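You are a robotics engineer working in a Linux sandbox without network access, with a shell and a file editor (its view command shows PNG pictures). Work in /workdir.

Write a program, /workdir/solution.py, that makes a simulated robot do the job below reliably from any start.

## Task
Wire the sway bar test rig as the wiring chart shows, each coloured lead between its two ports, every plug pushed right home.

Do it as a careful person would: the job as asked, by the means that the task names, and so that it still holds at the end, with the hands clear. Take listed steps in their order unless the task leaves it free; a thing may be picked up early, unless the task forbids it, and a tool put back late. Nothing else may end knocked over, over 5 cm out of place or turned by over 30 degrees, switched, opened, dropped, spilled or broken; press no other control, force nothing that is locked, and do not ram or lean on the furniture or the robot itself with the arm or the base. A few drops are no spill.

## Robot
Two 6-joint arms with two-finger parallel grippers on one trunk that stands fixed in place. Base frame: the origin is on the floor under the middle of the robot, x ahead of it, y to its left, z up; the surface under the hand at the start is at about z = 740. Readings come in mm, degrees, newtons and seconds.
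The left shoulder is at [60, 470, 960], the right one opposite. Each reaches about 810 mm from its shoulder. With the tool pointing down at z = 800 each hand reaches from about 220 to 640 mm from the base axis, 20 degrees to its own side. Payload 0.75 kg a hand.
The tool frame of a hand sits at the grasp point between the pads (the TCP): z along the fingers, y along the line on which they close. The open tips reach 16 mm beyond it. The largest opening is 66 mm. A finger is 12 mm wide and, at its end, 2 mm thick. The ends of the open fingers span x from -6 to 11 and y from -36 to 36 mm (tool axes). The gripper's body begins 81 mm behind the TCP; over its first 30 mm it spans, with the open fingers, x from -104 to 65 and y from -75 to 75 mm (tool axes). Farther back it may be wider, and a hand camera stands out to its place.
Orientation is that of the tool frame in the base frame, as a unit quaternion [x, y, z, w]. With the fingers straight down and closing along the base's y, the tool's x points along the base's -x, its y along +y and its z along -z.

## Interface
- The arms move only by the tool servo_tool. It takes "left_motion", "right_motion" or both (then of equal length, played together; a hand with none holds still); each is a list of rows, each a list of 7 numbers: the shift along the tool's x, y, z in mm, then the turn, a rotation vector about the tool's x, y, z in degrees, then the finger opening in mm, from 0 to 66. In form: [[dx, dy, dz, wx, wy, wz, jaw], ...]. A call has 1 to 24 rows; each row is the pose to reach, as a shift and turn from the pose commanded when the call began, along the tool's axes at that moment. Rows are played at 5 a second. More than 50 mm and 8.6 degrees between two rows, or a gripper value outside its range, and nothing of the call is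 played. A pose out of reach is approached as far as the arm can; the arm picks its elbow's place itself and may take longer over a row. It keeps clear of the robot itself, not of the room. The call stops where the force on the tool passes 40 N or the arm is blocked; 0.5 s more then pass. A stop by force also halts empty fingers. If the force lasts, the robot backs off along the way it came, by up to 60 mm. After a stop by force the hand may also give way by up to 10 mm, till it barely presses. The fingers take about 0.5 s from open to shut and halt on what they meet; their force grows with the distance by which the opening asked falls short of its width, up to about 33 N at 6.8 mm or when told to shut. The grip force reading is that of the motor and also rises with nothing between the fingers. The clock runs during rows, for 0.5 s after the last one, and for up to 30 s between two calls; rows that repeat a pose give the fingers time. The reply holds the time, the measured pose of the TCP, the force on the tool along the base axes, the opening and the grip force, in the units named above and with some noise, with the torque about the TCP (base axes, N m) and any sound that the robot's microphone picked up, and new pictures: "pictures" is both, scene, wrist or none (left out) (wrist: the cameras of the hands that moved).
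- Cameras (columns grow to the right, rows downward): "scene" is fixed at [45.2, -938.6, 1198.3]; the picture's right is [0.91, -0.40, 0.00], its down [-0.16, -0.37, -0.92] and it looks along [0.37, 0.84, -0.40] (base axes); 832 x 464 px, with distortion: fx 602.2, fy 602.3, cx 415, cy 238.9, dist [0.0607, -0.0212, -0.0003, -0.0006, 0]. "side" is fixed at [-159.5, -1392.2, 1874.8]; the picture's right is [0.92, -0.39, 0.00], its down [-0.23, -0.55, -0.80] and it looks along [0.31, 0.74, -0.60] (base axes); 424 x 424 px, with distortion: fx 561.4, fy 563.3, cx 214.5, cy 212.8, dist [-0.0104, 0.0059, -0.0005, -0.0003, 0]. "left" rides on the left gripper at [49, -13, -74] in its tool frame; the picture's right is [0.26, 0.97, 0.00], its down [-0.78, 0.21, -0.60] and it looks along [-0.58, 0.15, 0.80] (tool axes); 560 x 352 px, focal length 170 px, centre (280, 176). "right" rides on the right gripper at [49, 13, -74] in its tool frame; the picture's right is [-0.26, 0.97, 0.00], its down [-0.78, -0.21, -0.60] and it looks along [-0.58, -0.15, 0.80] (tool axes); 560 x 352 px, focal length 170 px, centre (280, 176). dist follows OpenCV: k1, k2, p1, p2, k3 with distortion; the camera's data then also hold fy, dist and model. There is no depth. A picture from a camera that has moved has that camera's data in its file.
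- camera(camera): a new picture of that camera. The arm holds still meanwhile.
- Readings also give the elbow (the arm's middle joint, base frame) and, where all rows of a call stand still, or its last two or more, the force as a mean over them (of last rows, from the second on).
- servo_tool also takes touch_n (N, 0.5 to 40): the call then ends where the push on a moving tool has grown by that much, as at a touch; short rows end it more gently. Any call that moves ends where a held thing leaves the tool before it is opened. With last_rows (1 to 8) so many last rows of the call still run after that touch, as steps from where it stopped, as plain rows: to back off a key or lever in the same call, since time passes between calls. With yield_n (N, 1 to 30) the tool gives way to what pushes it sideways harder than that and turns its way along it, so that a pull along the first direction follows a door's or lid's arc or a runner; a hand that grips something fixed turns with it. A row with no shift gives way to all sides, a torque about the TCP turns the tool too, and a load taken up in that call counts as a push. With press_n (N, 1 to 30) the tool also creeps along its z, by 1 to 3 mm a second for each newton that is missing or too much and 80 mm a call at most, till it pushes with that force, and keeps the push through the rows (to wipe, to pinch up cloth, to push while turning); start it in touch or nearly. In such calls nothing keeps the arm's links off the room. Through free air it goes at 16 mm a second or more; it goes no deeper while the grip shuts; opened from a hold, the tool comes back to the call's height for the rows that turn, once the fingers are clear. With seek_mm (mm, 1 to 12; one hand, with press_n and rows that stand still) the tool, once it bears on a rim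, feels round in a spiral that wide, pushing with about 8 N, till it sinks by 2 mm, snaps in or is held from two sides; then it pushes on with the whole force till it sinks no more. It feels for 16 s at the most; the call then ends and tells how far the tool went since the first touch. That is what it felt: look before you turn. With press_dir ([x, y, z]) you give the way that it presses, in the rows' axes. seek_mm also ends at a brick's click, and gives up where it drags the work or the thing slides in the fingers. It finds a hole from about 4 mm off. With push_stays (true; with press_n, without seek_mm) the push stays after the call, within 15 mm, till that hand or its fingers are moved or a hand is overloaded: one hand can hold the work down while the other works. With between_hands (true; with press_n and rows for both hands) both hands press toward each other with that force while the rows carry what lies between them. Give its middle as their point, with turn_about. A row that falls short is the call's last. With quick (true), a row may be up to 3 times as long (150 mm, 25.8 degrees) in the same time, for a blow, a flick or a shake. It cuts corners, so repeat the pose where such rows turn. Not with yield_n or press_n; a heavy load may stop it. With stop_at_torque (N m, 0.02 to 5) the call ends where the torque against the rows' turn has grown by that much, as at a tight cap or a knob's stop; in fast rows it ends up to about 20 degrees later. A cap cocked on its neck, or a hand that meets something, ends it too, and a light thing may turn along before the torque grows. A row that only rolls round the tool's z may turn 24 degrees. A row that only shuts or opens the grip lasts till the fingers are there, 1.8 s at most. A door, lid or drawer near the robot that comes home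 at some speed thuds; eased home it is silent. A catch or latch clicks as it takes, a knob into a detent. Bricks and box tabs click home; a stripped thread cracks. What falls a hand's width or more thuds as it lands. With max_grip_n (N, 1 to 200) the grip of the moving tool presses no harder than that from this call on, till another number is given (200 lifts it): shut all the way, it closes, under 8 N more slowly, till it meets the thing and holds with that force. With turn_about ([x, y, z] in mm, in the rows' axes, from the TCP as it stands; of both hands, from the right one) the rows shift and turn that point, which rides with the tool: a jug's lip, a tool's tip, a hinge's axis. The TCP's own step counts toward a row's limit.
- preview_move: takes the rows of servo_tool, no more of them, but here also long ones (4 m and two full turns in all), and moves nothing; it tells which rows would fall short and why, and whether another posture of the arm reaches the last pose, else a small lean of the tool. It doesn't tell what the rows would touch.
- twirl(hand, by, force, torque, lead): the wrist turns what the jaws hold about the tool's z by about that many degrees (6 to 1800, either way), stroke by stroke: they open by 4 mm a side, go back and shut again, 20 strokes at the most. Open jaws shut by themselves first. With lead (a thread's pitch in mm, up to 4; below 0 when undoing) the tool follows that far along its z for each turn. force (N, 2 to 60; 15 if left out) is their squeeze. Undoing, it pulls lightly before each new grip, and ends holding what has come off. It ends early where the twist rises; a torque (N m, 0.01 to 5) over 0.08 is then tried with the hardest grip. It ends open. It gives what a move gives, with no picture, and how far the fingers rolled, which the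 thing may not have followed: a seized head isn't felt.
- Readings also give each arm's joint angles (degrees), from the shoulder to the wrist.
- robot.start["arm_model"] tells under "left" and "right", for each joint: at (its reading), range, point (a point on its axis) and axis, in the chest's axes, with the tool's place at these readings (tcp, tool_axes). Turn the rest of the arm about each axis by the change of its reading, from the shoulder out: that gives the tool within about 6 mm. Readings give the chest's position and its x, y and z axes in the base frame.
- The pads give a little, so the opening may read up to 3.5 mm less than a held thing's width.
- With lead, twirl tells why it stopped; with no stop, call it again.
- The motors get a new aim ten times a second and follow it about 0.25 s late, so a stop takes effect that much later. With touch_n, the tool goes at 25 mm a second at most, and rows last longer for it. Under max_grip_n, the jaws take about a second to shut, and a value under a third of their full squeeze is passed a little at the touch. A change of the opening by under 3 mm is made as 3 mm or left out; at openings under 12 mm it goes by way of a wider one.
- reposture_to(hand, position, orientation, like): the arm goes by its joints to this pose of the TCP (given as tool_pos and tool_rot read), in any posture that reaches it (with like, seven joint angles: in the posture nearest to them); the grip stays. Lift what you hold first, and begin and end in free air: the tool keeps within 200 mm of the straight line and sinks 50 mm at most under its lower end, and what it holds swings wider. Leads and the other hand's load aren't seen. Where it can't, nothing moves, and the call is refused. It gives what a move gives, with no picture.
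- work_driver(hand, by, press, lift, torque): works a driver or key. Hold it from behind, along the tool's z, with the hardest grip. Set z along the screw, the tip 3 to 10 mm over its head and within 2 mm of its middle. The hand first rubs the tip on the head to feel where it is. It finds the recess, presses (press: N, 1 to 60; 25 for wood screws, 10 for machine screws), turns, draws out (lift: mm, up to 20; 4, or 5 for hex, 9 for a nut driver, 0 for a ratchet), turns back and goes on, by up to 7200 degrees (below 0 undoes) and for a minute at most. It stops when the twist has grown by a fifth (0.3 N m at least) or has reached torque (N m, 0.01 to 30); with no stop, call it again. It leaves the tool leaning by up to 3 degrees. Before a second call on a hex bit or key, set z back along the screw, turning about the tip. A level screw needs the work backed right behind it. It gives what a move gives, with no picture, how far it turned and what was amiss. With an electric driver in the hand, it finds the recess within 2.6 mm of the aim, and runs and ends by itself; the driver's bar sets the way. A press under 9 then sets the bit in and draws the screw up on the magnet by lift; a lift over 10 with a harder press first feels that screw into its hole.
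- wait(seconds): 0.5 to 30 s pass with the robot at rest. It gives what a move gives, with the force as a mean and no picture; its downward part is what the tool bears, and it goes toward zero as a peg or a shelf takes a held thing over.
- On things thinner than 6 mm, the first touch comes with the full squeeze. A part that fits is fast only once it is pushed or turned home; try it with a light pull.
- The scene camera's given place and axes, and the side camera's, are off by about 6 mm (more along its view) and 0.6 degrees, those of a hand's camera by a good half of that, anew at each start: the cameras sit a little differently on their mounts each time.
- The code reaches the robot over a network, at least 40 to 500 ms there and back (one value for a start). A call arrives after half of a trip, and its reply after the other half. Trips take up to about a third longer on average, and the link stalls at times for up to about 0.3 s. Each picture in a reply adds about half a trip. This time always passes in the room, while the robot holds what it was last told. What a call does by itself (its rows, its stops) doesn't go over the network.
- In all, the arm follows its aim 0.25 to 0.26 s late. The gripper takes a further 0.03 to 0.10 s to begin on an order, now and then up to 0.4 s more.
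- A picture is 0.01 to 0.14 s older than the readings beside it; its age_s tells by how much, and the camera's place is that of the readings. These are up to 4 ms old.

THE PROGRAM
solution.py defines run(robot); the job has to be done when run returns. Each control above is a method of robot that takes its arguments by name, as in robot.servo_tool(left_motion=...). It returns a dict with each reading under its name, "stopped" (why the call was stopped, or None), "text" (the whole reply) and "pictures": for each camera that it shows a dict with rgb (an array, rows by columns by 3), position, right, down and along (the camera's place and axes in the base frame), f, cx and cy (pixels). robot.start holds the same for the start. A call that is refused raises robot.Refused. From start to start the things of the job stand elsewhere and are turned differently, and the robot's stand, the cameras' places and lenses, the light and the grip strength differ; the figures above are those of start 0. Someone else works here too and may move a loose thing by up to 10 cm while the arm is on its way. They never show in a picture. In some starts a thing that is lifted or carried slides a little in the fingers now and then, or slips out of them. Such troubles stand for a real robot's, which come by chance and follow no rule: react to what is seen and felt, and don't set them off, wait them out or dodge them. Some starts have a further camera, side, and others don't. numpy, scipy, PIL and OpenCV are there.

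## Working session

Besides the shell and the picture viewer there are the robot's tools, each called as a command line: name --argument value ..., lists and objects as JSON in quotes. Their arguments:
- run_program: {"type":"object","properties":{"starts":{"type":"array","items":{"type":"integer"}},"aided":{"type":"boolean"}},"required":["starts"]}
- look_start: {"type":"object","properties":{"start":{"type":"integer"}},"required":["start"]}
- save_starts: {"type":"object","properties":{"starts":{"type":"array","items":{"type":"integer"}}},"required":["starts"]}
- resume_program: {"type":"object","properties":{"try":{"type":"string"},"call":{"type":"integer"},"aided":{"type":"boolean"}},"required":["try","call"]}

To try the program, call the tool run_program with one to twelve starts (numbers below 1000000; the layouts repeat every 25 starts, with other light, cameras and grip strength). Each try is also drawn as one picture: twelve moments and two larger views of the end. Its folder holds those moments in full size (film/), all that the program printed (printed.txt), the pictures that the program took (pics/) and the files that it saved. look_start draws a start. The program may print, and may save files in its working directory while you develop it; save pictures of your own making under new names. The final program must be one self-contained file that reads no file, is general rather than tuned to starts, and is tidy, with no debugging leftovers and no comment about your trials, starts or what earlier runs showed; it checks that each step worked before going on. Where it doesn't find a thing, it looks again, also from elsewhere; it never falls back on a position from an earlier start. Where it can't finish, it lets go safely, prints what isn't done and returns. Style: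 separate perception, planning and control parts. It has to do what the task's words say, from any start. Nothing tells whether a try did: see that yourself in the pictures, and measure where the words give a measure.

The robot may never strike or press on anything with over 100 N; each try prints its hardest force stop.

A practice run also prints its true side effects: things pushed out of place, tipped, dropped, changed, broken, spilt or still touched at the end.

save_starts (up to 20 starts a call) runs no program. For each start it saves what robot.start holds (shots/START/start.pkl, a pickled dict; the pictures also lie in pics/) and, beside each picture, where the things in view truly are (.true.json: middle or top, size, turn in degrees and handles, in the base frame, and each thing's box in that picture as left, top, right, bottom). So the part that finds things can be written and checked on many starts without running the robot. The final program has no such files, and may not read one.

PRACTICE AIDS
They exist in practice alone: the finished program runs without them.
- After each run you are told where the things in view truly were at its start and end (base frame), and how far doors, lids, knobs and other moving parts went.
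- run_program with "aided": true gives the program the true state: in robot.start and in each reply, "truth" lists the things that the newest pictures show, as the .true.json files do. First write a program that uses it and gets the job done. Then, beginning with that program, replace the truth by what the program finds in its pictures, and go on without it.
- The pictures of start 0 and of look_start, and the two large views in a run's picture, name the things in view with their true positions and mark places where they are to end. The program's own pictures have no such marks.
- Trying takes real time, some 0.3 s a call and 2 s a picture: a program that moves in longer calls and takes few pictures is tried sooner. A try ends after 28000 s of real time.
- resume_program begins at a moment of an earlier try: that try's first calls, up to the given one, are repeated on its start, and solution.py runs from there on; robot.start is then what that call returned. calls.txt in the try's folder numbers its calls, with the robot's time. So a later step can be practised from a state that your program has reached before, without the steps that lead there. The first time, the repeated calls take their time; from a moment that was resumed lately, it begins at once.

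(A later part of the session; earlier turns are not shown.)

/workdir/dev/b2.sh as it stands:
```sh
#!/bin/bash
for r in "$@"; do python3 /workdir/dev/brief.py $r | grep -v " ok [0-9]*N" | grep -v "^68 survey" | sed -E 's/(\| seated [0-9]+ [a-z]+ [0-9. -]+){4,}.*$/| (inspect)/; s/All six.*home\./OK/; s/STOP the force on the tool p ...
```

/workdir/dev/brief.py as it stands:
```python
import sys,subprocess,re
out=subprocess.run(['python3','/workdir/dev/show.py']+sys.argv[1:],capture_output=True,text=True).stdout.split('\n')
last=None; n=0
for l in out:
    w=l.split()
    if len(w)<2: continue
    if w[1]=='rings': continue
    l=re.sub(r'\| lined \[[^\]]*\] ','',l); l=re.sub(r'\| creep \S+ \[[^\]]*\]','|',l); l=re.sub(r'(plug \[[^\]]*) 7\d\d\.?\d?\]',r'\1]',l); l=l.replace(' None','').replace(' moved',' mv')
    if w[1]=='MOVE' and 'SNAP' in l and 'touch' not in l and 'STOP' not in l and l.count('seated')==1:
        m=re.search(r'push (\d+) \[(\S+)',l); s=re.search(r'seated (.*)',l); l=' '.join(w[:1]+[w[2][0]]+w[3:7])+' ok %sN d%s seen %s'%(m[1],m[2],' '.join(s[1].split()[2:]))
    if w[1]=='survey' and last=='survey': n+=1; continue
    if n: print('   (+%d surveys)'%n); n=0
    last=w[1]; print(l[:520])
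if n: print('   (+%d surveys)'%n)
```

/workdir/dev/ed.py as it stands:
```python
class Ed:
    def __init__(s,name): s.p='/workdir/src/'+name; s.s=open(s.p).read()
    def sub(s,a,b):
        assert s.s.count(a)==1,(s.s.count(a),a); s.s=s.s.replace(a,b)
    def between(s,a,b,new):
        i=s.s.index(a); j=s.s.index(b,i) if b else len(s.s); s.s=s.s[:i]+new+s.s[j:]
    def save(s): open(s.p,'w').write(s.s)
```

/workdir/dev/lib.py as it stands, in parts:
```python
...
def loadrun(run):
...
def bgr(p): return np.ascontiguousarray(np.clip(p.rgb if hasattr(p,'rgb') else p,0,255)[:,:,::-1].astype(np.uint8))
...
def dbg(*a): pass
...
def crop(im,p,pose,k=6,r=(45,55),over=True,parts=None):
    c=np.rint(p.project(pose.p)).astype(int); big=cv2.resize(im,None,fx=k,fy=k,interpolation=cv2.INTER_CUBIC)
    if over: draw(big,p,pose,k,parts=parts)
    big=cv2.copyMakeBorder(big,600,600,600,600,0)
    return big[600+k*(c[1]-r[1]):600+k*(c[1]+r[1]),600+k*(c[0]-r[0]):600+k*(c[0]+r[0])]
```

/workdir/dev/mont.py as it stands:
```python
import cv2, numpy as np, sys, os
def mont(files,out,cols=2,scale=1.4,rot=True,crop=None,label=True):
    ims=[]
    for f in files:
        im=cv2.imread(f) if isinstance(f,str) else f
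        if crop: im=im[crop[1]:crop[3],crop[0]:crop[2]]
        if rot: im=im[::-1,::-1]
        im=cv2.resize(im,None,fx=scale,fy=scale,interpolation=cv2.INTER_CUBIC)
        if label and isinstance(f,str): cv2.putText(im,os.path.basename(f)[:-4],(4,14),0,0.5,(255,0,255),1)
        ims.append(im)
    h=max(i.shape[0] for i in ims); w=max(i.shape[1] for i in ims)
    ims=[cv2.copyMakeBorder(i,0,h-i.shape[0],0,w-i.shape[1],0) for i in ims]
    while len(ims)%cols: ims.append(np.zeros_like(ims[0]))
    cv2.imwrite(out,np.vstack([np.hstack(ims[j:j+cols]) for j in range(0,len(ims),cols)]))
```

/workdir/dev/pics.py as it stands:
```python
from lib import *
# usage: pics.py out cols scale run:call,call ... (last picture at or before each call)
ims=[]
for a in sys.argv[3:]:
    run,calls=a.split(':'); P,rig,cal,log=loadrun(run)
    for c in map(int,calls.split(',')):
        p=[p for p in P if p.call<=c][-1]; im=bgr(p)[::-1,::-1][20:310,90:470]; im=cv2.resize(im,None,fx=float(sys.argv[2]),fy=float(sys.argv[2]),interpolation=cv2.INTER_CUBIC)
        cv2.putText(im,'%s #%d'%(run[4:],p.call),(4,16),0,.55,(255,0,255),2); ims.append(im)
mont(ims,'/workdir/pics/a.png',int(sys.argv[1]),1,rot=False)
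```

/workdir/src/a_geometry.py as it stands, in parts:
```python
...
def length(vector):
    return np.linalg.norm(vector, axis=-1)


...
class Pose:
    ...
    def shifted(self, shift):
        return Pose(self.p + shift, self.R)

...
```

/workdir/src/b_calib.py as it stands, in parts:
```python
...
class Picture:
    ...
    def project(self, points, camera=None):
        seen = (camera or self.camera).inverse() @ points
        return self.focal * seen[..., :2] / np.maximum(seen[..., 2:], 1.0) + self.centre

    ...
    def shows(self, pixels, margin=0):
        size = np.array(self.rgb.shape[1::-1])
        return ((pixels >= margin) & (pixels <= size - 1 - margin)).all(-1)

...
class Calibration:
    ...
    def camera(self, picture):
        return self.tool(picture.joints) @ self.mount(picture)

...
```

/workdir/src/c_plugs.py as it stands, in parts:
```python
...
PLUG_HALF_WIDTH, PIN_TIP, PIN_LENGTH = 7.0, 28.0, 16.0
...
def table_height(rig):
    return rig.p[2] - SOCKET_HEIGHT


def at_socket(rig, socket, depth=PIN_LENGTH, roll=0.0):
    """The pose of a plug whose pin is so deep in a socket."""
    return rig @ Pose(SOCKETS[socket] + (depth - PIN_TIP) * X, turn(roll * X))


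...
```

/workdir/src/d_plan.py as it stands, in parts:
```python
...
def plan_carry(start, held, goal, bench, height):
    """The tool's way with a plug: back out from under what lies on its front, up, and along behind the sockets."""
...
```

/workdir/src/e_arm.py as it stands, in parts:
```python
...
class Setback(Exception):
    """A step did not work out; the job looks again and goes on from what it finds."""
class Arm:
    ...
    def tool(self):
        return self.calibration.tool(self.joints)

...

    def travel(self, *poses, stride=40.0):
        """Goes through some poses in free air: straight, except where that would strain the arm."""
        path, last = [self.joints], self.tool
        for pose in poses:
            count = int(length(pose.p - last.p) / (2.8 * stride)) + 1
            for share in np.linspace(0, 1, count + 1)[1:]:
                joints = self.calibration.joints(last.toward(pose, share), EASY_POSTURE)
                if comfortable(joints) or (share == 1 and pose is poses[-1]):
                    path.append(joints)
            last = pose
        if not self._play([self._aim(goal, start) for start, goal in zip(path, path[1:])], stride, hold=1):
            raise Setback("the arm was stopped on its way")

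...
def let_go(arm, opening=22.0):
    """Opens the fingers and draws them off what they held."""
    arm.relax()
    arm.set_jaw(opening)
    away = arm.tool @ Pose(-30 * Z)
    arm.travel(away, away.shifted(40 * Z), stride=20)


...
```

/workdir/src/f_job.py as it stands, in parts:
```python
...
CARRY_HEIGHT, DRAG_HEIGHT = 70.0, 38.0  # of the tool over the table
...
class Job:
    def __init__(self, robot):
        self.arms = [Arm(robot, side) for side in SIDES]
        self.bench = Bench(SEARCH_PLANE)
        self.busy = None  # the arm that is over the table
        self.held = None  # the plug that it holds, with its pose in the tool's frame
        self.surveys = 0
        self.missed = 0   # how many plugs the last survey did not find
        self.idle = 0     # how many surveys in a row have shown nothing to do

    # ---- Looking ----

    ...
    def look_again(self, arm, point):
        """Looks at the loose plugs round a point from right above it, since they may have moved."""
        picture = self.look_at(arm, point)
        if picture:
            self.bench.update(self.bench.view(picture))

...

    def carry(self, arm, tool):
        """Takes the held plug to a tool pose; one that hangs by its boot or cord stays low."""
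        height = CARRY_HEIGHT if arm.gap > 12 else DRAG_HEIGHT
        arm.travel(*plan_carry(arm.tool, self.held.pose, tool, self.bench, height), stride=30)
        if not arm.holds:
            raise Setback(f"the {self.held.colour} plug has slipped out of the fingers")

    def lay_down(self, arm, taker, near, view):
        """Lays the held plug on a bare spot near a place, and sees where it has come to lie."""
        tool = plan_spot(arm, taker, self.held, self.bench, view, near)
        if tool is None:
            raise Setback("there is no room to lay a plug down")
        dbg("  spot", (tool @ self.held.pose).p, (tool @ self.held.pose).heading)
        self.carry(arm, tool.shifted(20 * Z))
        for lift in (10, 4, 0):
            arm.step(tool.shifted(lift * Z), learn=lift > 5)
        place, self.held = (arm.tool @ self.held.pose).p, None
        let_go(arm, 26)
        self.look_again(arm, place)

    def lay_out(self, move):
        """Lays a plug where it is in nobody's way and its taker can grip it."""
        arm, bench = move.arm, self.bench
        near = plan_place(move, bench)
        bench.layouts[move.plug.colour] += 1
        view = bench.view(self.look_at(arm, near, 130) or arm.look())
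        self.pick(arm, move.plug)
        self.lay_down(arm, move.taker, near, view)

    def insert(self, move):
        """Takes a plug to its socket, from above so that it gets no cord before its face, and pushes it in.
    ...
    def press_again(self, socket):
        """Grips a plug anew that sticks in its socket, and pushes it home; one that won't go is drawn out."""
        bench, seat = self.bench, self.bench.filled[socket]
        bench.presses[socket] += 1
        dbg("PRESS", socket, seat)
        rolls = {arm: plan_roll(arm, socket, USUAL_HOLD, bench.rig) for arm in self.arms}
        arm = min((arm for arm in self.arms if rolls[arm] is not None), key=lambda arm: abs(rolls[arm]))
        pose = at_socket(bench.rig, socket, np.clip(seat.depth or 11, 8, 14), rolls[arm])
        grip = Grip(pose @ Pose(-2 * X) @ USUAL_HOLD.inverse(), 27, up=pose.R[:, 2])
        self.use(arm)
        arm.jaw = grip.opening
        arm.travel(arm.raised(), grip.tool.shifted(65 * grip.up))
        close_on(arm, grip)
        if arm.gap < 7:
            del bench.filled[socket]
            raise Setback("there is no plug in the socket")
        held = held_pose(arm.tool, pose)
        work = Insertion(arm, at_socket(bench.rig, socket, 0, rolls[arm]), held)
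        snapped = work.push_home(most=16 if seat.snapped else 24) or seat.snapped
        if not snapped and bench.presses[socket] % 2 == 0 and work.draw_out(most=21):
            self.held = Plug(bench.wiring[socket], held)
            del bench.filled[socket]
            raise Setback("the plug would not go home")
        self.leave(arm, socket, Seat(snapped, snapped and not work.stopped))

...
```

View /workdir/pics/a.png

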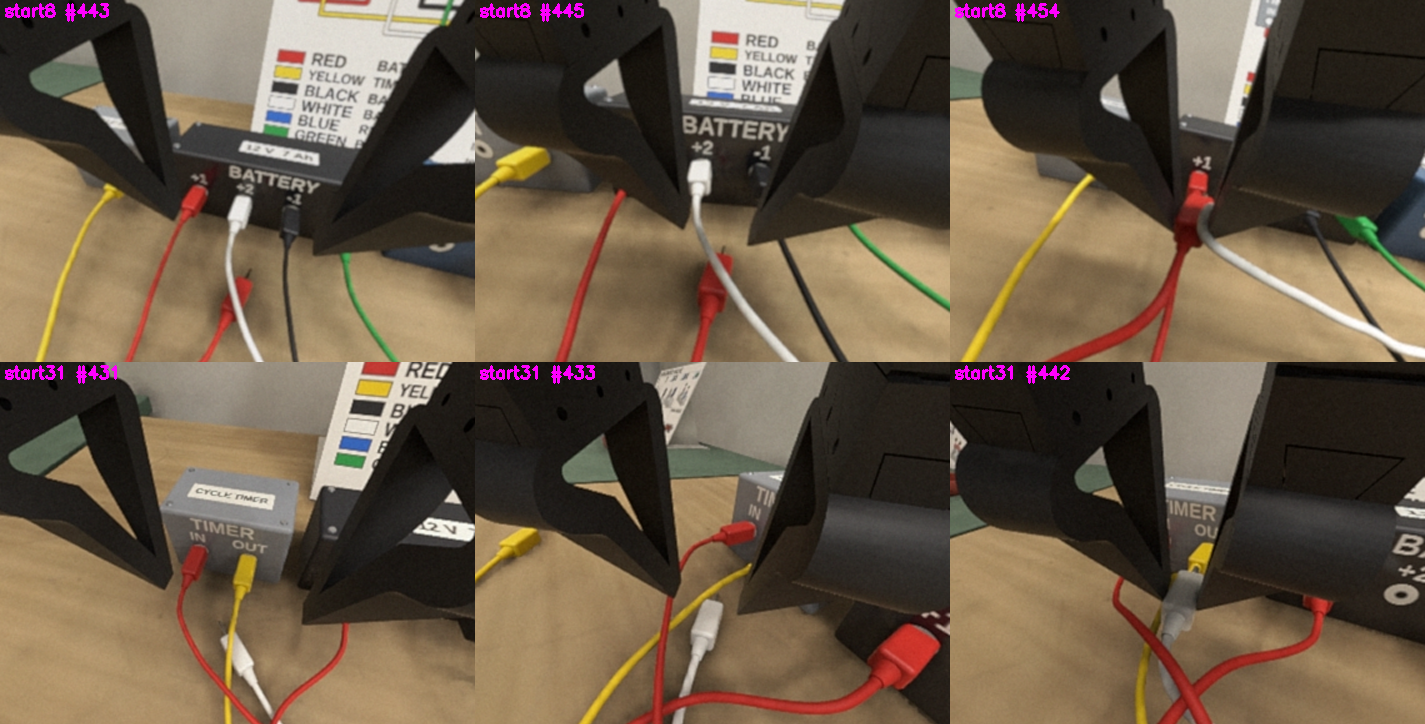

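```bash
cd /workdir/dev && cat > /tmp/e4.py <<'EOF'
import sys; sys.path.insert(0,'/workdir/dev')
from ed import Ed
e=Ed('e_arm.py')
e.sub("def travel(self, *poses, stride=40.0):","def travel(self, *poses, stride=40.0, **options):")
e.sub("for start, goal in zip(path, path[1:])], stride, hold=1):","for start, goal in zip(path, path[1:])], stride, 1, **options):")
e.save()
e=Ed('d_plan.py')
e.s+='''
def plan_retreat(tool, held, path, rig):
    """The way back along a path on which a plug has snagged, and on along the table, out from under any cord."""
    passed = path[:max(1, np.argmin([length(pose.p - tool.p) for pose in path]))]
    plug = passed[0] @ held
    low = passed[0].shifted(min(0, table_height(rig) + PLUG_HALF_WIDTH + 4 - plug.p[2]) * Z)
    return passed[::-1] + [low], low.shifted(-np.clip(plug.p[0] - rig.p[0] + 160, 0, 90) * X)

'''
e.save()
e=Ed('f_job.py')
e.between('    def carry(self','    def lay_down','''    def carry(self, arm, tool):
        """Takes the held plug to a tool pose, feeling for snags; one that hangs by its boot or cord stays low."""
        path = plan_carry(arm.tool, self.held.pose, tool, self.bench, CARRY_HEIGHT if arm.gap > 12 else DRAG_HEIGHT)
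        try:
            arm.travel(*path, stride=30, touch_n=self.snag_force)
        except Setback:
            if arm.holds:
                self.unsnag(arm, path)
            raise
        if not arm.holds:
            raise Setback(f"the {self.held.colour} plug has slipped out of the fingers")

    def unsnag(self, arm, path):
        """Takes a snagged plug back to the table. The plugs whose cords it may have pulled must be pressed again."""
        bench, tool, held, self.held = self.bench, arm.tool, self.held, None
        dbg("SNAG", tool.p, self.snag_force)
        for socket, seat in bench.filled.items():
            seat.home &= length(at_socket(bench.rig, socket).p - tool.p) > 110
        self.snag_force = min(self.snag_force + 3, 40)
        back, away = plan_retreat(tool, held.pose, path, bench.rig)
        with suppress(Setback):
            arm.travel(*back, stride=20)
            arm.travel(away, stride=20, touch_n=self.snag_force)
        place = arm.tool.p
        let_go(arm, 26)
        self.look_again(arm, place)

''')
e.sub('''        self.idle = 0     # how many surveys in a row have shown nothing to do
''','''        self.idle = 0     # how many surveys in a row have shown nothing to do
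        self.snag_force = 20  # what pull ends a carry; it grows with each, since the joints' friction shows in it
''')
e.sub("most=16 if seat.snapped else 24","most=14 if seat.snapped else 24")
e.save()
EOF
python3 /tmp/e4.py && cd /workdir && ./build.sh && cd dev && python3 pics.py 4 0.9 017_start8:366,387,421,442 017_start31:388,413,430,431; sed -n '/def recover/,/# ---- The whole/p' ../src/f_job.py
```

```text
    def recover(self):
        """Frees the busy hand: it lays down what it holds, and failing that lets go where it is."""
        arm = self.busy
        if self.held and arm.holds:
            with suppress(Setback):
                self.put_back(arm)
        self.held = None
        if arm.jaw < OPEN:
            with suppress(Setback):
                let_go(arm, min(max(arm.gap + 8, 22), OPEN))

    # ---- The whole ----
```

View /workdir/pics/a.png

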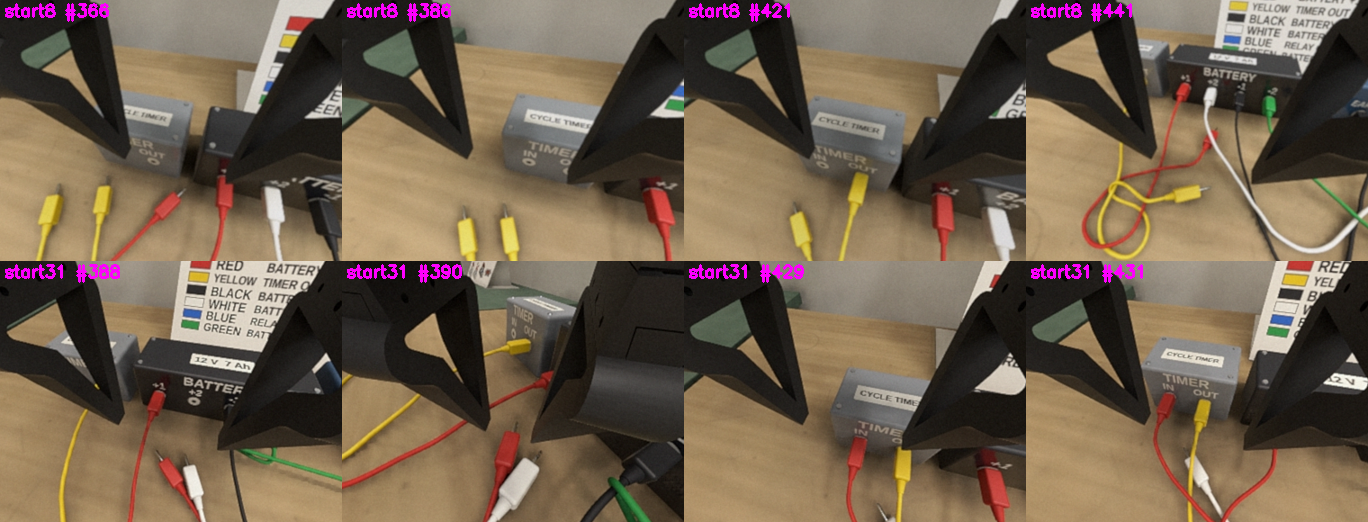

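run_program --starts '[8,31,28,29,30,51]'

```text
start 8: the program ran to its end; ended at 1116 s after 627 calls; force stops 0; side effects: none; picture: runs/018_start8/film.png
truly, at the start (base frame, mm): red test lead middle [378.0, 170.0, 744.0]; red plug middle [506.0, 127.0, 747.0], turned -121.0 degrees; red plug middle [469.0, 75.0, 747.0], turned -120.0 degrees; yellow test lead middle [359.0, 188.0, 744.0]; yellow plug middle [470.0, 256.0, 747.0], turned -76.0 degrees; yellow plug middle [494.0, 203.0, 747.0], turned -70.0 degrees; black test lead middle [339.0, -185.0, 743.0]; black plug middle [448.0, -109.0, 747.0], turned -67.0 degrees; black plug middle [470.0, -161.0, 747.0], turned -67.0 degrees; white test lead middle [339.0, -52.0, 743.0]; white plug middle [452.0, 17.0, 747.0], turned -71.0 degrees; white plug middle [470.0, -36.0, 747.0], turned -71.0 degrees; blue test lead middle [270.0, -432.0, 744.0]; blue plug middle [382.0, -364.0, 747.0], turned -75.0 degrees; blue plug middle [408.0, -434.0, 747.0], turned -80.0 degrees; green test lead middle [344.0, -382.0, 743.0]
truly, at the end (base frame, mm): red test lead middle [412.0, 111.0, 761.0]; red plug middle [528.0, 200.0, 776.0], turned -89.0 degrees; red plug middle [528.0, 75.0, 776.0], turned -90.0 degrees; yellow test lead middle [451.0, 11.0, 767.0]; yellow plug middle [528.0, 155.0, 776.0], turned -90.0 degrees; yellow plug middle [528.0, -140.0, 776.0], turned -90.0 degrees; black test lead middle [406.0, -102.0, 753.0]; black plug middle [528.0, -15.0, 776.0], turned -90.0 degrees; black plug middle [528.0, -185.0, 776.0], turned -90.0 degrees; white test lead middle [418.0, -100.0, 757.0]; white plug middle [528.0, 30.0, 776.0], turned -90.0 degrees; white plug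 middle [528.0, -230.0, 776.0], turned -90.0 degrees; blue test lead middle [414.0, -339.0, 758.0]; blue plug middle [528.0, -400.0, 776.0], turned -90.0 degrees; blue plug middle [528.0, -275.0, 776.0], turned -90.0 degrees; green test lead middle [430.0, -212.0, 759.0]
All six leads are wired as the chart shows, and all twelve plugs have snapped home.
calls 628 clock 1116.0 real 1582 setbacks 0

start 31: the program ran to its end; ended at 1196 s after 678 calls; force stops 0; side effects: none; picture: runs/018_start31/film.png
truly, at the start (base frame, mm): red test lead middle [321.0, 58.0, 744.0]; red plug middle [451.0, 92.0, 747.0], turned -87.0 degrees; red plug middle [450.0, 36.0, 747.0], turned -90.0 degrees; yellow test lead middle [321.0, 234.0, 743.0]; yellow plug middle [451.0, 206.0, 747.0], turned -114.0 degrees; yellow plug middle [428.0, 155.0, 747.0], turned -114.0 degrees; black test lead middle [333.0, -218.0, 743.0]; black plug middle [449.0, -153.0, 747.0], turned -73.0 degrees; black plug middle [466.0, -207.0, 747.0], turned -73.0 degrees; white test lead middle [299.0, -9.0, 744.0]; white plug middle [424.0, -3.0, 747.0], turned -101.0 degrees; white plug middle [429.0, -54.0, 747.0], turned -98.0 degrees; blue test lead middle [328.0, -510.0, 743.0]; blue plug middle [420.0, -415.0, 747.0], turned -56.0 degrees; blue plug middle [451.0, -461.0, 747.0], turned -56.0 degrees; green test lead middle [367.0, -353.0, 743.0]
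truly, at the end (base frame, mm): red test lead middle [437.0, 91.0, 760.0]; red plug middle [528.0, 75.0, 776.0], turned -90.0 degrees; red plug middle [528.0, 200.0, 776.0], turned -90.0 degrees; yellow test lead middle [434.0, 8.0, 772.0]; yellow plug middle [528.0, -140.0, 776.0], turned -91.0 degrees; yellow plug middle [528.0, 155.0, 776.0], turned -90.0 degrees; black test lead middle [406.0, -102.0, 754.0]; black plug middle [528.0, -16.0, 776.0], turned -89.0 degrees; black plug middle [528.0, -185.0, 776.0], turned -90.0 degrees; white test lead middle [424.0, -81.0, 758.0]; white plug middle [528.0, 30.0, 776.0], turned -90.0 degrees; white plug middle [528.0, -230.0, 776.0], turned -90.0 degrees; blue test lead middle [413.0, -338.0, 758.0]; blue plug middle [528.0, -400.0, 776.0], turned -90.0 degrees; blue plug middle [528.0, -275.0, 776.0], turned -90.0 degrees; green test lead middle [483.0, -163.0, 773.0]
All six leads are wired as the chart shows, and all twelve plugs have snapped home.
calls 679 clock 1195.5 real 1957 setbacks 1

start 28: the program ran to its end; ended at 1142 s after 580 calls; force stops 0; side effects: none; picture: runs/018_start28/film.png
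truly, at the start (base frame, mm): red test lead middle [360.0, 5.0, 743.0]; red plug middle [465.0, 86.0, 747.0], turned -65.0 degrees; red plug middle [489.0, 35.0, 747.0], turned -65.0 degrees; yellow test lead middle [368.0, 304.0, 743.0]; yellow plug middle [501.0, 293.0, 747.0], turned -107.0 degrees; yellow plug middle [485.0, 239.0, 747.0], turned -107.0 degrees; black test lead middle [359.0, -123.0, 744.0]; black plug middle [487.0, -160.0, 747.0], turned -118.0 degrees; black plug middle [459.0, -209.0, 747.0], turned -118.0 degrees; white test lead middle [331.0, -90.0, 743.0]; white plug middle [452.0, -38.0, 747.0], turned -78.0 degrees; white plug middle [464.0, -90.0, 747.0], turned -80.0 degrees; blue test lead middle [371.0, -357.0, 744.0]; blue plug middle [494.0, -408.0, 747.0], turned -121.0 degrees; blue plug middle [462.0, -454.0, 747.0], turned -127.0 degrees; green test lead middle [365.0, -371.0, 745.0]
truly, at the end (base frame, mm): red test lead middle [458.0, 67.0, 769.0]; red plug middle [528.0, 75.0, 776.0], turned -90.0 degrees; red plug middle [528.0, 200.0, 776.0], turned -89.0 degrees; yellow test lead middle [457.0, 8.0, 770.0]; yellow plug middle [528.0, 155.0, 776.0], turned -90.0 degrees; yellow plug middle [528.0, -140.0, 776.0], turned -5.0 degrees; black test lead middle [443.0, -83.0, 756.0]; black plug middle [528.0, -185.0, 776.0], turned -90.0 degrees; black plug middle [528.0, -15.0, 776.0], turned -89.0 degrees; white test lead middle [442.0, -105.0, 768.0]; white plug middle [528.0, -230.0, 776.0], turned -90.0 degrees; white plug middle [528.0, 30.0, 776.0], turned -90.0 degrees; blue test lead middle [424.0, -311.0, 757.0]; blue plug middle [528.0, -400.0, 776.0], turned -91.0 degrees; blue plug middle [528.0, -275.0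, 776.0], turned -90.0 degrees; green test lead middle [427.0, -210.0, 756.0]
All six leads are wired as the chart shows, and all twelve plugs have snapped home.
calls 581 clock 1142.1 real 1635 setbacks 0

start 29: the program ran to its end; ended at 906 s after 511 calls; force stops 0; side effects: none; picture: runs/018_start29/film.png
truly, at the start (base frame, mm): red test lead middle [287.0, 100.0, 743.0]; red plug middle [424.0, 114.0, 747.0], turned -94.0 degrees; red plug middle [409.0, 71.0, 747.0], turned -89.0 degrees; yellow test lead middle [282.0, 197.0, 743.0]; yellow plug middle [408.0, 238.0, 747.0], turned -84.0 degrees; yellow plug middle [414.0, 182.0, 747.0], turned -84.0 degrees; black test lead middle [347.0, -104.0, 743.0]; black plug middle [477.0, -132.0, 747.0], turned -114.0 degrees; black plug middle [454.0, -183.0, 747.0], turned -114.0 degrees; white test lead middle [296.0, 22.0, 743.0]; white plug middle [426.0, -4.0, 747.0], turned -112.0 degrees; white plug middle [405.0, -52.0, 747.0], turned -116.0 degrees; blue test lead middle [318.0, -409.0, 743.0]; blue plug middle [449.0, -388.0, 747.0], turned -93.0 degrees; blue plug middle [446.0, -444.0, 747.0], turned -93.0 degrees; green test lead middle [305.0, -286.0, 743.0]
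truly, at the end (base frame, mm): red test lead middle [401.0, 138.0, 758.0]; red plug middle [528.0, 200.0, 776.0], turned -90.0 degrees; red plug middle [528.0, 75.0, 776.0], turned -90.0 degrees; yellow test lead middle [436.0, 9.0, 768.0]; yellow plug middle [528.0, -140.0, 776.0], turned -91.0 degrees; yellow plug middle [528.0, 155.0, 776.0], turned -89.0 degrees; black test lead middle [406.0, -102.0, 754.0]; black plug middle [528.0, -15.0, 776.0], turned -90.0 degrees; black plug middle [528.0, -185.0, 776.0], turned -90.0 degrees; white test lead middle [418.0, -99.0, 758.0]; white plug middle [528.0, 30.0, 776.0], turned -90.0 degrees; white plug middle [528.0, -230.0, 776.0], turned -90.0 degrees; blue test lead middle [413.0, -339.0, 758.0]; blue plug middle [528.0, -400.0, 776.0], turned -90.0 degrees; blue plug middle [528.0, -275.0, 776.0], turned -90.0 degrees; green test lead middle [427.0, -207.0, 759.0]
All six leads are wired as the chart shows, and all twelve plugs have snapped home.
calls 512 clock 906.2 real 1197 setbacks 0

start 30: the program ran to its end; ended at 1321 s after 664 calls; force stops 0; side effects: none; picture: runs/018_start30/film.png
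truly, at the start (base frame, mm): red test lead middle [291.0, 151.0, 744.0]; red plug middle [426.0, 123.0, 747.0], turned -112.0 degrees; red plug middle [394.0, 75.0, 747.0], turned -112.0 degrees; yellow test lead middle [268.0, 132.0, 744.0]; yellow plug middle [371.0, 224.0, 747.0], turned -57.0 degrees; yellow plug middle [391.0, 168.0, 747.0], turned -60.0 degrees; black test lead middle [335.0, -92.0, 743.0]; black plug middle [457.0, -144.0, 747.0], turned -121.0 degrees; black plug middle [425.0, -190.0, 747.0], turned -127.0 degrees; white test lead middle [282.0, -17.0, 744.0]; white plug middle [416.0, 2.0, 747.0], turned -97.0 degrees; white plug middle [406.0, -61.0, 747.0], turned -93.0 degrees; blue test lead middle [269.0, -368.0, 743.0]; blue plug middle [402.0, -385.0, 747.0], turned -112.0 degrees; blue plug middle [381.0, -436.0, 747.0], turned -112.0 degrees; green test lead middle [295.0, -275.0, 743.0]
truly, at the end (base frame, mm): red test lead middle [403.0, 146.0, 755.0]; red plug middle [528.0, 200.0, 776.0], turned -90.0 degrees; red plug middle [528.0, 75.0, 776.0], turned -91.0 degrees; yellow test lead middle [352.0, 162.0, 746.0]; yellow plug middle [450.0, 251.0, 747.0], turned -54.0 degrees; yellow plug middle [455.0, 236.0, 748.0], turned -48.0 degrees; black test lead middle [406.0, -103.0, 754.0]; black plug middle [528.0, -15.0, 776.0], turned -89.0 degrees; black plug middle [528.0, -185.0, 776.0], turned -90.0 degrees; white test lead middle [418.0, -100.0, 758.0]; white plug middle [528.0, 30.0, 776.0], turned -90.0 degrees; white plug middle [528.0, -230.0, 776.0], turned -90.0 degrees; blue test lead middle [401.0, -340.0, 757.0]; blue plug middle [528.0, -275.0, 776.0], turned -90.0 degrees; blue plug middle [528.0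, -400.0, 776.0], turned -90.0 degrees; green test lead middle [451.0, -207.0, 766.0]
Not done: the yellow plug is missing from port 2 from the left.
Not done: the yellow plug is missing from port 7 from the left.
calls 665 clock 1320.5 real 1565 setbacks 2

start 51: the program ran to its end; ended at 1160 s after 676 calls; force stops 1, the hardest at 40 N; side effects: none; picture: runs/018_start51/film.png
truly, at the start (base frame, mm): red test lead middle [291.0, 69.0, 743.0]; red plug middle [420.0, 103.0, 747.0], turned -87.0 degrees; red plug middle [422.0, 47.0, 747.0], turned -87.0 degrees; yellow test lead middle [395.0, 266.0, 743.0]; yellow plug middle [525.0, 293.0, 747.0], turned -90.0 degrees; yellow plug middle [525.0, 237.0, 747.0], turned -90.0 degrees; black test lead middle [354.0, -187.0, 743.0]; black plug middle [485.0, -165.0, 747.0], turned -93.0 degrees; black plug middle [483.0, -221.0, 747.0], turned -93.0 degrees; white test lead middle [292.0, -100.0, 743.0]; white plug middle [404.0, -29.0, 747.0], turned -70.0 degrees; white plug middle [423.0, -81.0, 747.0], turned -70.0 degrees; blue test lead middle [308.0, -380.0, 743.0]; blue plug middle [440.0, -385.0, 747.0], turned -104.0 degrees; blue plug middle [426.0, -439.0, 747.0], turned -104.0 degrees; green test lead middle [377.0, -309.0, 743.0]
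truly, at the end (base frame, mm): red test lead middle [416.0, 112.0, 760.0]; red plug middle [528.0, 200.0, 776.0], turned -90.0 degrees; red plug middle [528.0, 75.0, 776.0], turned -90.0 degrees; yellow test lead middle [456.0, -4.0, 771.0]; yellow plug middle [528.0, 155.0, 776.0], turned -89.0 degrees; yellow plug middle [528.0, -140.0, 776.0], turned 133.0 degrees; black test lead middle [424.0, -100.0, 757.0]; black plug middle [528.0, -185.0, 776.0], turned -90.0 degrees; black plug middle [528.0, -15.0, 776.0], turned -89.0 degrees; white test lead middle [448.0, -117.0, 768.0]; white plug middle [528.0, -230.0, 776.0], turned -90.0 degrees; white plug middle [528.0, 30.0, 776.0], turned -89.0 degrees; blue test lead middle [414.0, -335.0, 758.0]; blue plug middle [528.0, -400.0, 776.0], turned -90.0 degrees; blue plug middle [528.0, -275.0, 776.0], turned -90.0 degrees; green test lead middle [430.0, -214.0, 759.0]
All six leads are wired as the chart shows, and all twelve plugs have snapped home.
calls 677 clock 1159.7 real 1793 setbacks 1
```

```bash
cd /workdir/dev && ./b2.sh 018_start30 018_start31 018_start51 | grep -E "==|SETBACK|SNAG|STOP|survey|yellow" | cut -c1-250; python3 - <<'EOF'
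from lib import *
P,rig,cal,log=loadrun('018_start30')
pt=np.array([452,243,747.]); sel=[p for p in P if p.call>380 and length(p.camera.p[:2]-pt[:2])<140]
print([p.call for p in sel])
ims=[]
for p in sel[:8]:
    c=p.project(pt[None])[0].astype(int); im=cv2.copyMakeBorder(bgr(p),80,80,80,80,0)[c[1]+20:c[1]+140,c[0]+20:c[0]+140][::-1,::-1]
    im=cv2.resize(im,None,fx=3,fy=3,interpolation=cv2.INTER_CUBIC); cv2.putText(im,'#%d'%p.call,(4,16),0,.55,(255,0,255),2); ims.append(im)
mont(ims,'/workdir/pics/a.png',4,1,rot=False)
EOF
```

```text
== 018_start30 Not done: the yellow plug is missing from port 2 from the left. Not done: the yellow plug is missing from port 7 from the left. calls 665 clock 1320.5 real 1565 setbacks 2 
301 survey [(white [422 -93] -54 0.87) (green [486 -308] 33 0.87) (blue [401 -391] -26 0.83) (black [458 -151] -32 0.82)]
445 survey []
   (+2 surveys)
492 MOVE left yellow [332.9 135.1] 1 2.34
496 SETBACK the yellow plug does not show from close by
508 MOVE left yellow [341.9 141.2] 1 4.27 | plug [341.9 141.2] 42.49 mv [0. 0.] 0.63 grip [2. 1.4] 26 3.03 | down 0.52 | gap 3.10
515 SETBACK the plug is not held so that it can go in | spot [310.5 199.5 748.4] 0.00
550 survey [(yellow [447 236] 33 0.45) (yellow [274 95] 170 0.35)]
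   (+5 surveys)
== 018_start31 OK calls 679 clock 1195.5 real 1957 setbacks 1 
364 MOVE left yellow [450.9 211.1] LAYOUT left 0.08 | plug [449.7 211.3] -21.43 mv [-1.2 -0.3] 0.94 grip [-4. 1.4] 26 0.00 | down 0.98 | gap 12.70 | spot [362.4 301.1 747.3] 45.00
491 SETBACK there is no plug in the socket
515 survey [(white [421 105] 64 0.84) (red [399 239] 94 0.8) (yellow [363 307] 63 0.8)]
584 MOVE left yellow [363.3 307.5] LAYOUT right 2.56 | plug [363. 306.7] 62.50 mv [-0.9 -0.] 0.95 grip [-4. 1.4] 26 0.00 | down 1.01 | gap 12.70 | spot [342.4 15. 747.3] -45.00
606 MOVE right yellow [340.8 18.8] 6 1.00 | plug [340.3 17.7] -88.07 mv [1.1 -0.5] 0.88 grip [-4. 0.] 26 0.67 | down 2.59 | gap 13.00 | 5:9.7 | push 10 [13.3 1. -1.3] | seated 6 yellow 10.07 0.96 356.77
== 018_start51 OK calls 677 clock 1159.7 real 1793 setbacks 1 
70 MOVE left yellow [528.2 290.] 1 0.41 | plug [526.2 289.9] -0.39 mv [-2. -0.1] 0.95 grip [-4. 1.4] 26 0.00 | down -0.70 | gap 12.90 | 5:-0.9 | push 8 [-1.3 -0.2 -8.5] | touch 0 3 | 5:4.7 8:9.1 10:10.5 12:11.6 14:14.2 14:16.7 | push 16 [17.6 0.4 -3.
450 MOVE left yellow [499.3 232.7] LAYOUT right 2.54 | plug [498. 231.6] 35.67 mv [-1.7 -0.1] 0.94 grip [-4. 1.4] 26 0.00 | down 2.09 | gap 12.70 | spot [378.3 0. 747.7] -45.00
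532 MOVE right yellow [389.2 13.7] 6 0.85 | plug [389. 11.1] -71.51 mv [2.4 -0.8] 0.96 grip [-10. 3.] 26 1.22 | down -0.23 | gap 12.90 | 5:10.5 10:10.7 12:10.7 14:10.6 14:10.6 16:10.8 18:11.2 20:11.2 | push 22 [21.9 -1.1 -0.3] | STOP 24:21.4 | push -
580 SETBACK there is no plug in the socket
604 survey [(yellow [511 -131] -18 0.73)]
607 MOVE right yellow [511.8 -132.2] 6 0.11 | plug [511.1 -132.] -18.35 mv [-0.7 0.1] 0.94 grip [-4. 1.4] 26 0.07 | down 1.32 | gap 12.90 | 5:0.4 | push 8 [0.4 -0.4 -5.2] | touch 0 3 | 5:5.3 8:9.8 10:11.9 12:12.8 14:16.4 | push 14 [16.6 -0.4 -2.8] SN
[443, 445, 449, 469, 471, 473, 475, 496, 504, 508, 531, 533, 553, 559, 561, 597, 599, 603, 635, 639, 641, 643, 645]Traceback (most recent call last):
  File "<stdin>", line 8, in <module>
cv2.error: OpenCV(4.12.0) /io/opencv/modules/imgproc/src/resize.cpp:4208: error: (-215:Assertion failed) !ssize.empty() in function 'resize'
```

View /workdir/pics/a.png

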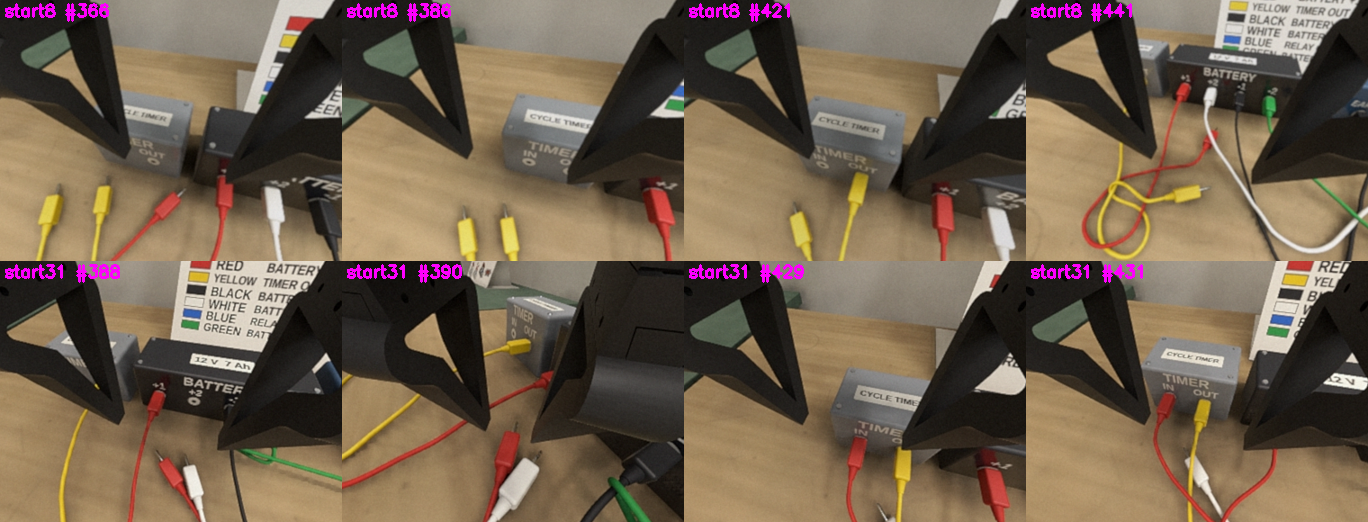

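```bash
cd /workdir/dev && cat > crop.py <<'EOF'
from lib import *
# crop.py run x y from_call [n]
P,rig,cal,log=loadrun(sys.argv[1]); pt=np.array([float(sys.argv[2]),float(sys.argv[3]),747.])
sel=[p for p in P if p.call>=int(sys.argv[4]) and length(p.camera.p[:2]-pt[:2])<140 and p.shows(p.project(pt[None]),25).all()]
print([p.call for p in sel]); ims=[]
for p in sel[:int(sys.argv[5]) if len(sys.argv)>5 else 8]:
    c=p.project(pt[None])[0].astype(int); im=cv2.copyMakeBorder(bgr(p),80,80,80,80,0)[c[1]+30:c[1]+130,c[0]+30:c[0]+130][::-1,::-1]
    im=cv2.resize(im,None,fx=3,fy=3,interpolation=cv2.INTER_CUBIC); cv2.putText(im,'#%d'%p.call,(4,16),0,.55,(255,0,255),2); ims.append(im)
mont(ims,'/workdir/pics/a.png',4,1,rot=False)
EOF
python3 crop.py 018_start30 452 243 380
```

```text
[443, 445, 449, 469, 471, 473, 475, 504, 508, 531, 533, 553, 559, 561, 597, 599, 603, 635, 639, 641, 643, 645]
```

View /workdir/pics/a.png

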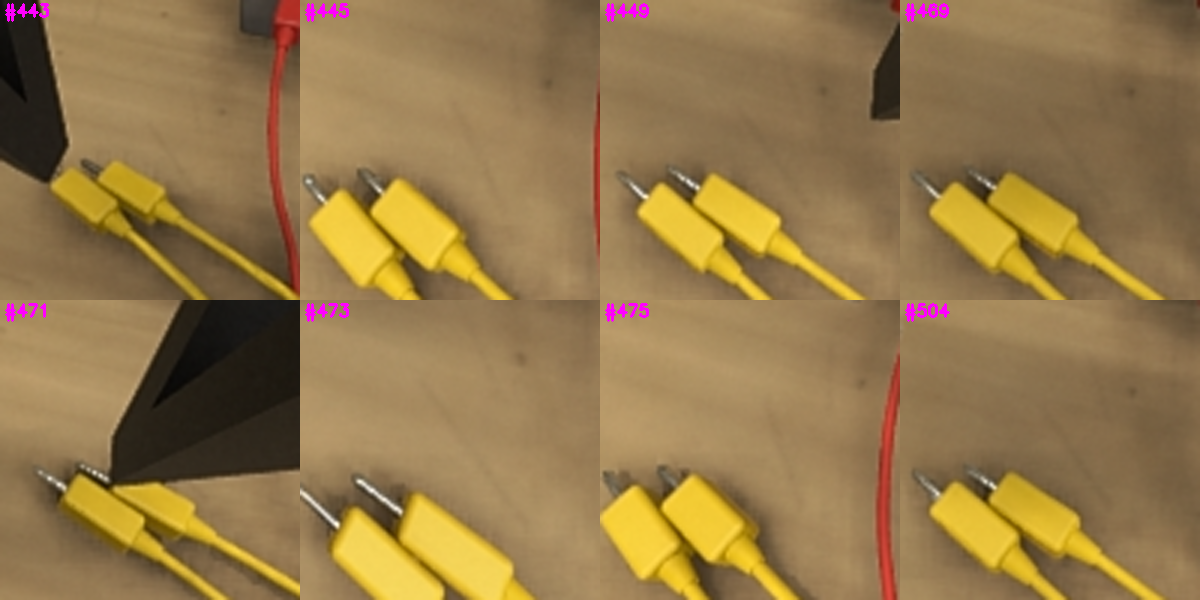

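```bash
cd /workdir; ls; ls src dev; wc -l src/*.py
```

```text
build.sh
dev
pics
runs
shots
solution.py
src
start0
dev:
b2.sh
brief.py
cal0.py
cal1.py
ch0.py
ch1.py
ch2.py
ch3.py
ch4.py
ch5.py
ch6.py
crop.py
ctl0.py
ctl1.py
ctl2.py
design.py
ed.py
edge.py
f0.py
f1.py
fing0.py
fing1.py
fing2.py
fing3.py
fing4.py
fing5.py
fing6.py
fing7.py
fing8.py
lib.py
mont.py
ov0.py
ov1.py
pics.py
r0.py
ring0.py
show.py
src_v1
st.py
st2.py
st3.py
stiff.py
t1.py
t2.py
t3.py
t4.py
t5.py
t6.py
t7.py
top.py
u.py
x_collect.py
x_push.py

src:
a_geometry.py
b_calib.py
c_plugs.py
c_wiring.py
d_plan.py
dbg.py
e_arm.py
f_job.py
  128 src/a_geometry.py
  208 src/b_calib.py
  233 src/c_plugs.py
   63 src/c_wiring.py
  286 src/d_plan.py
   26 src/dbg.py
  254 src/e_arm.py
  383 src/f_job.py
 1581 total
```

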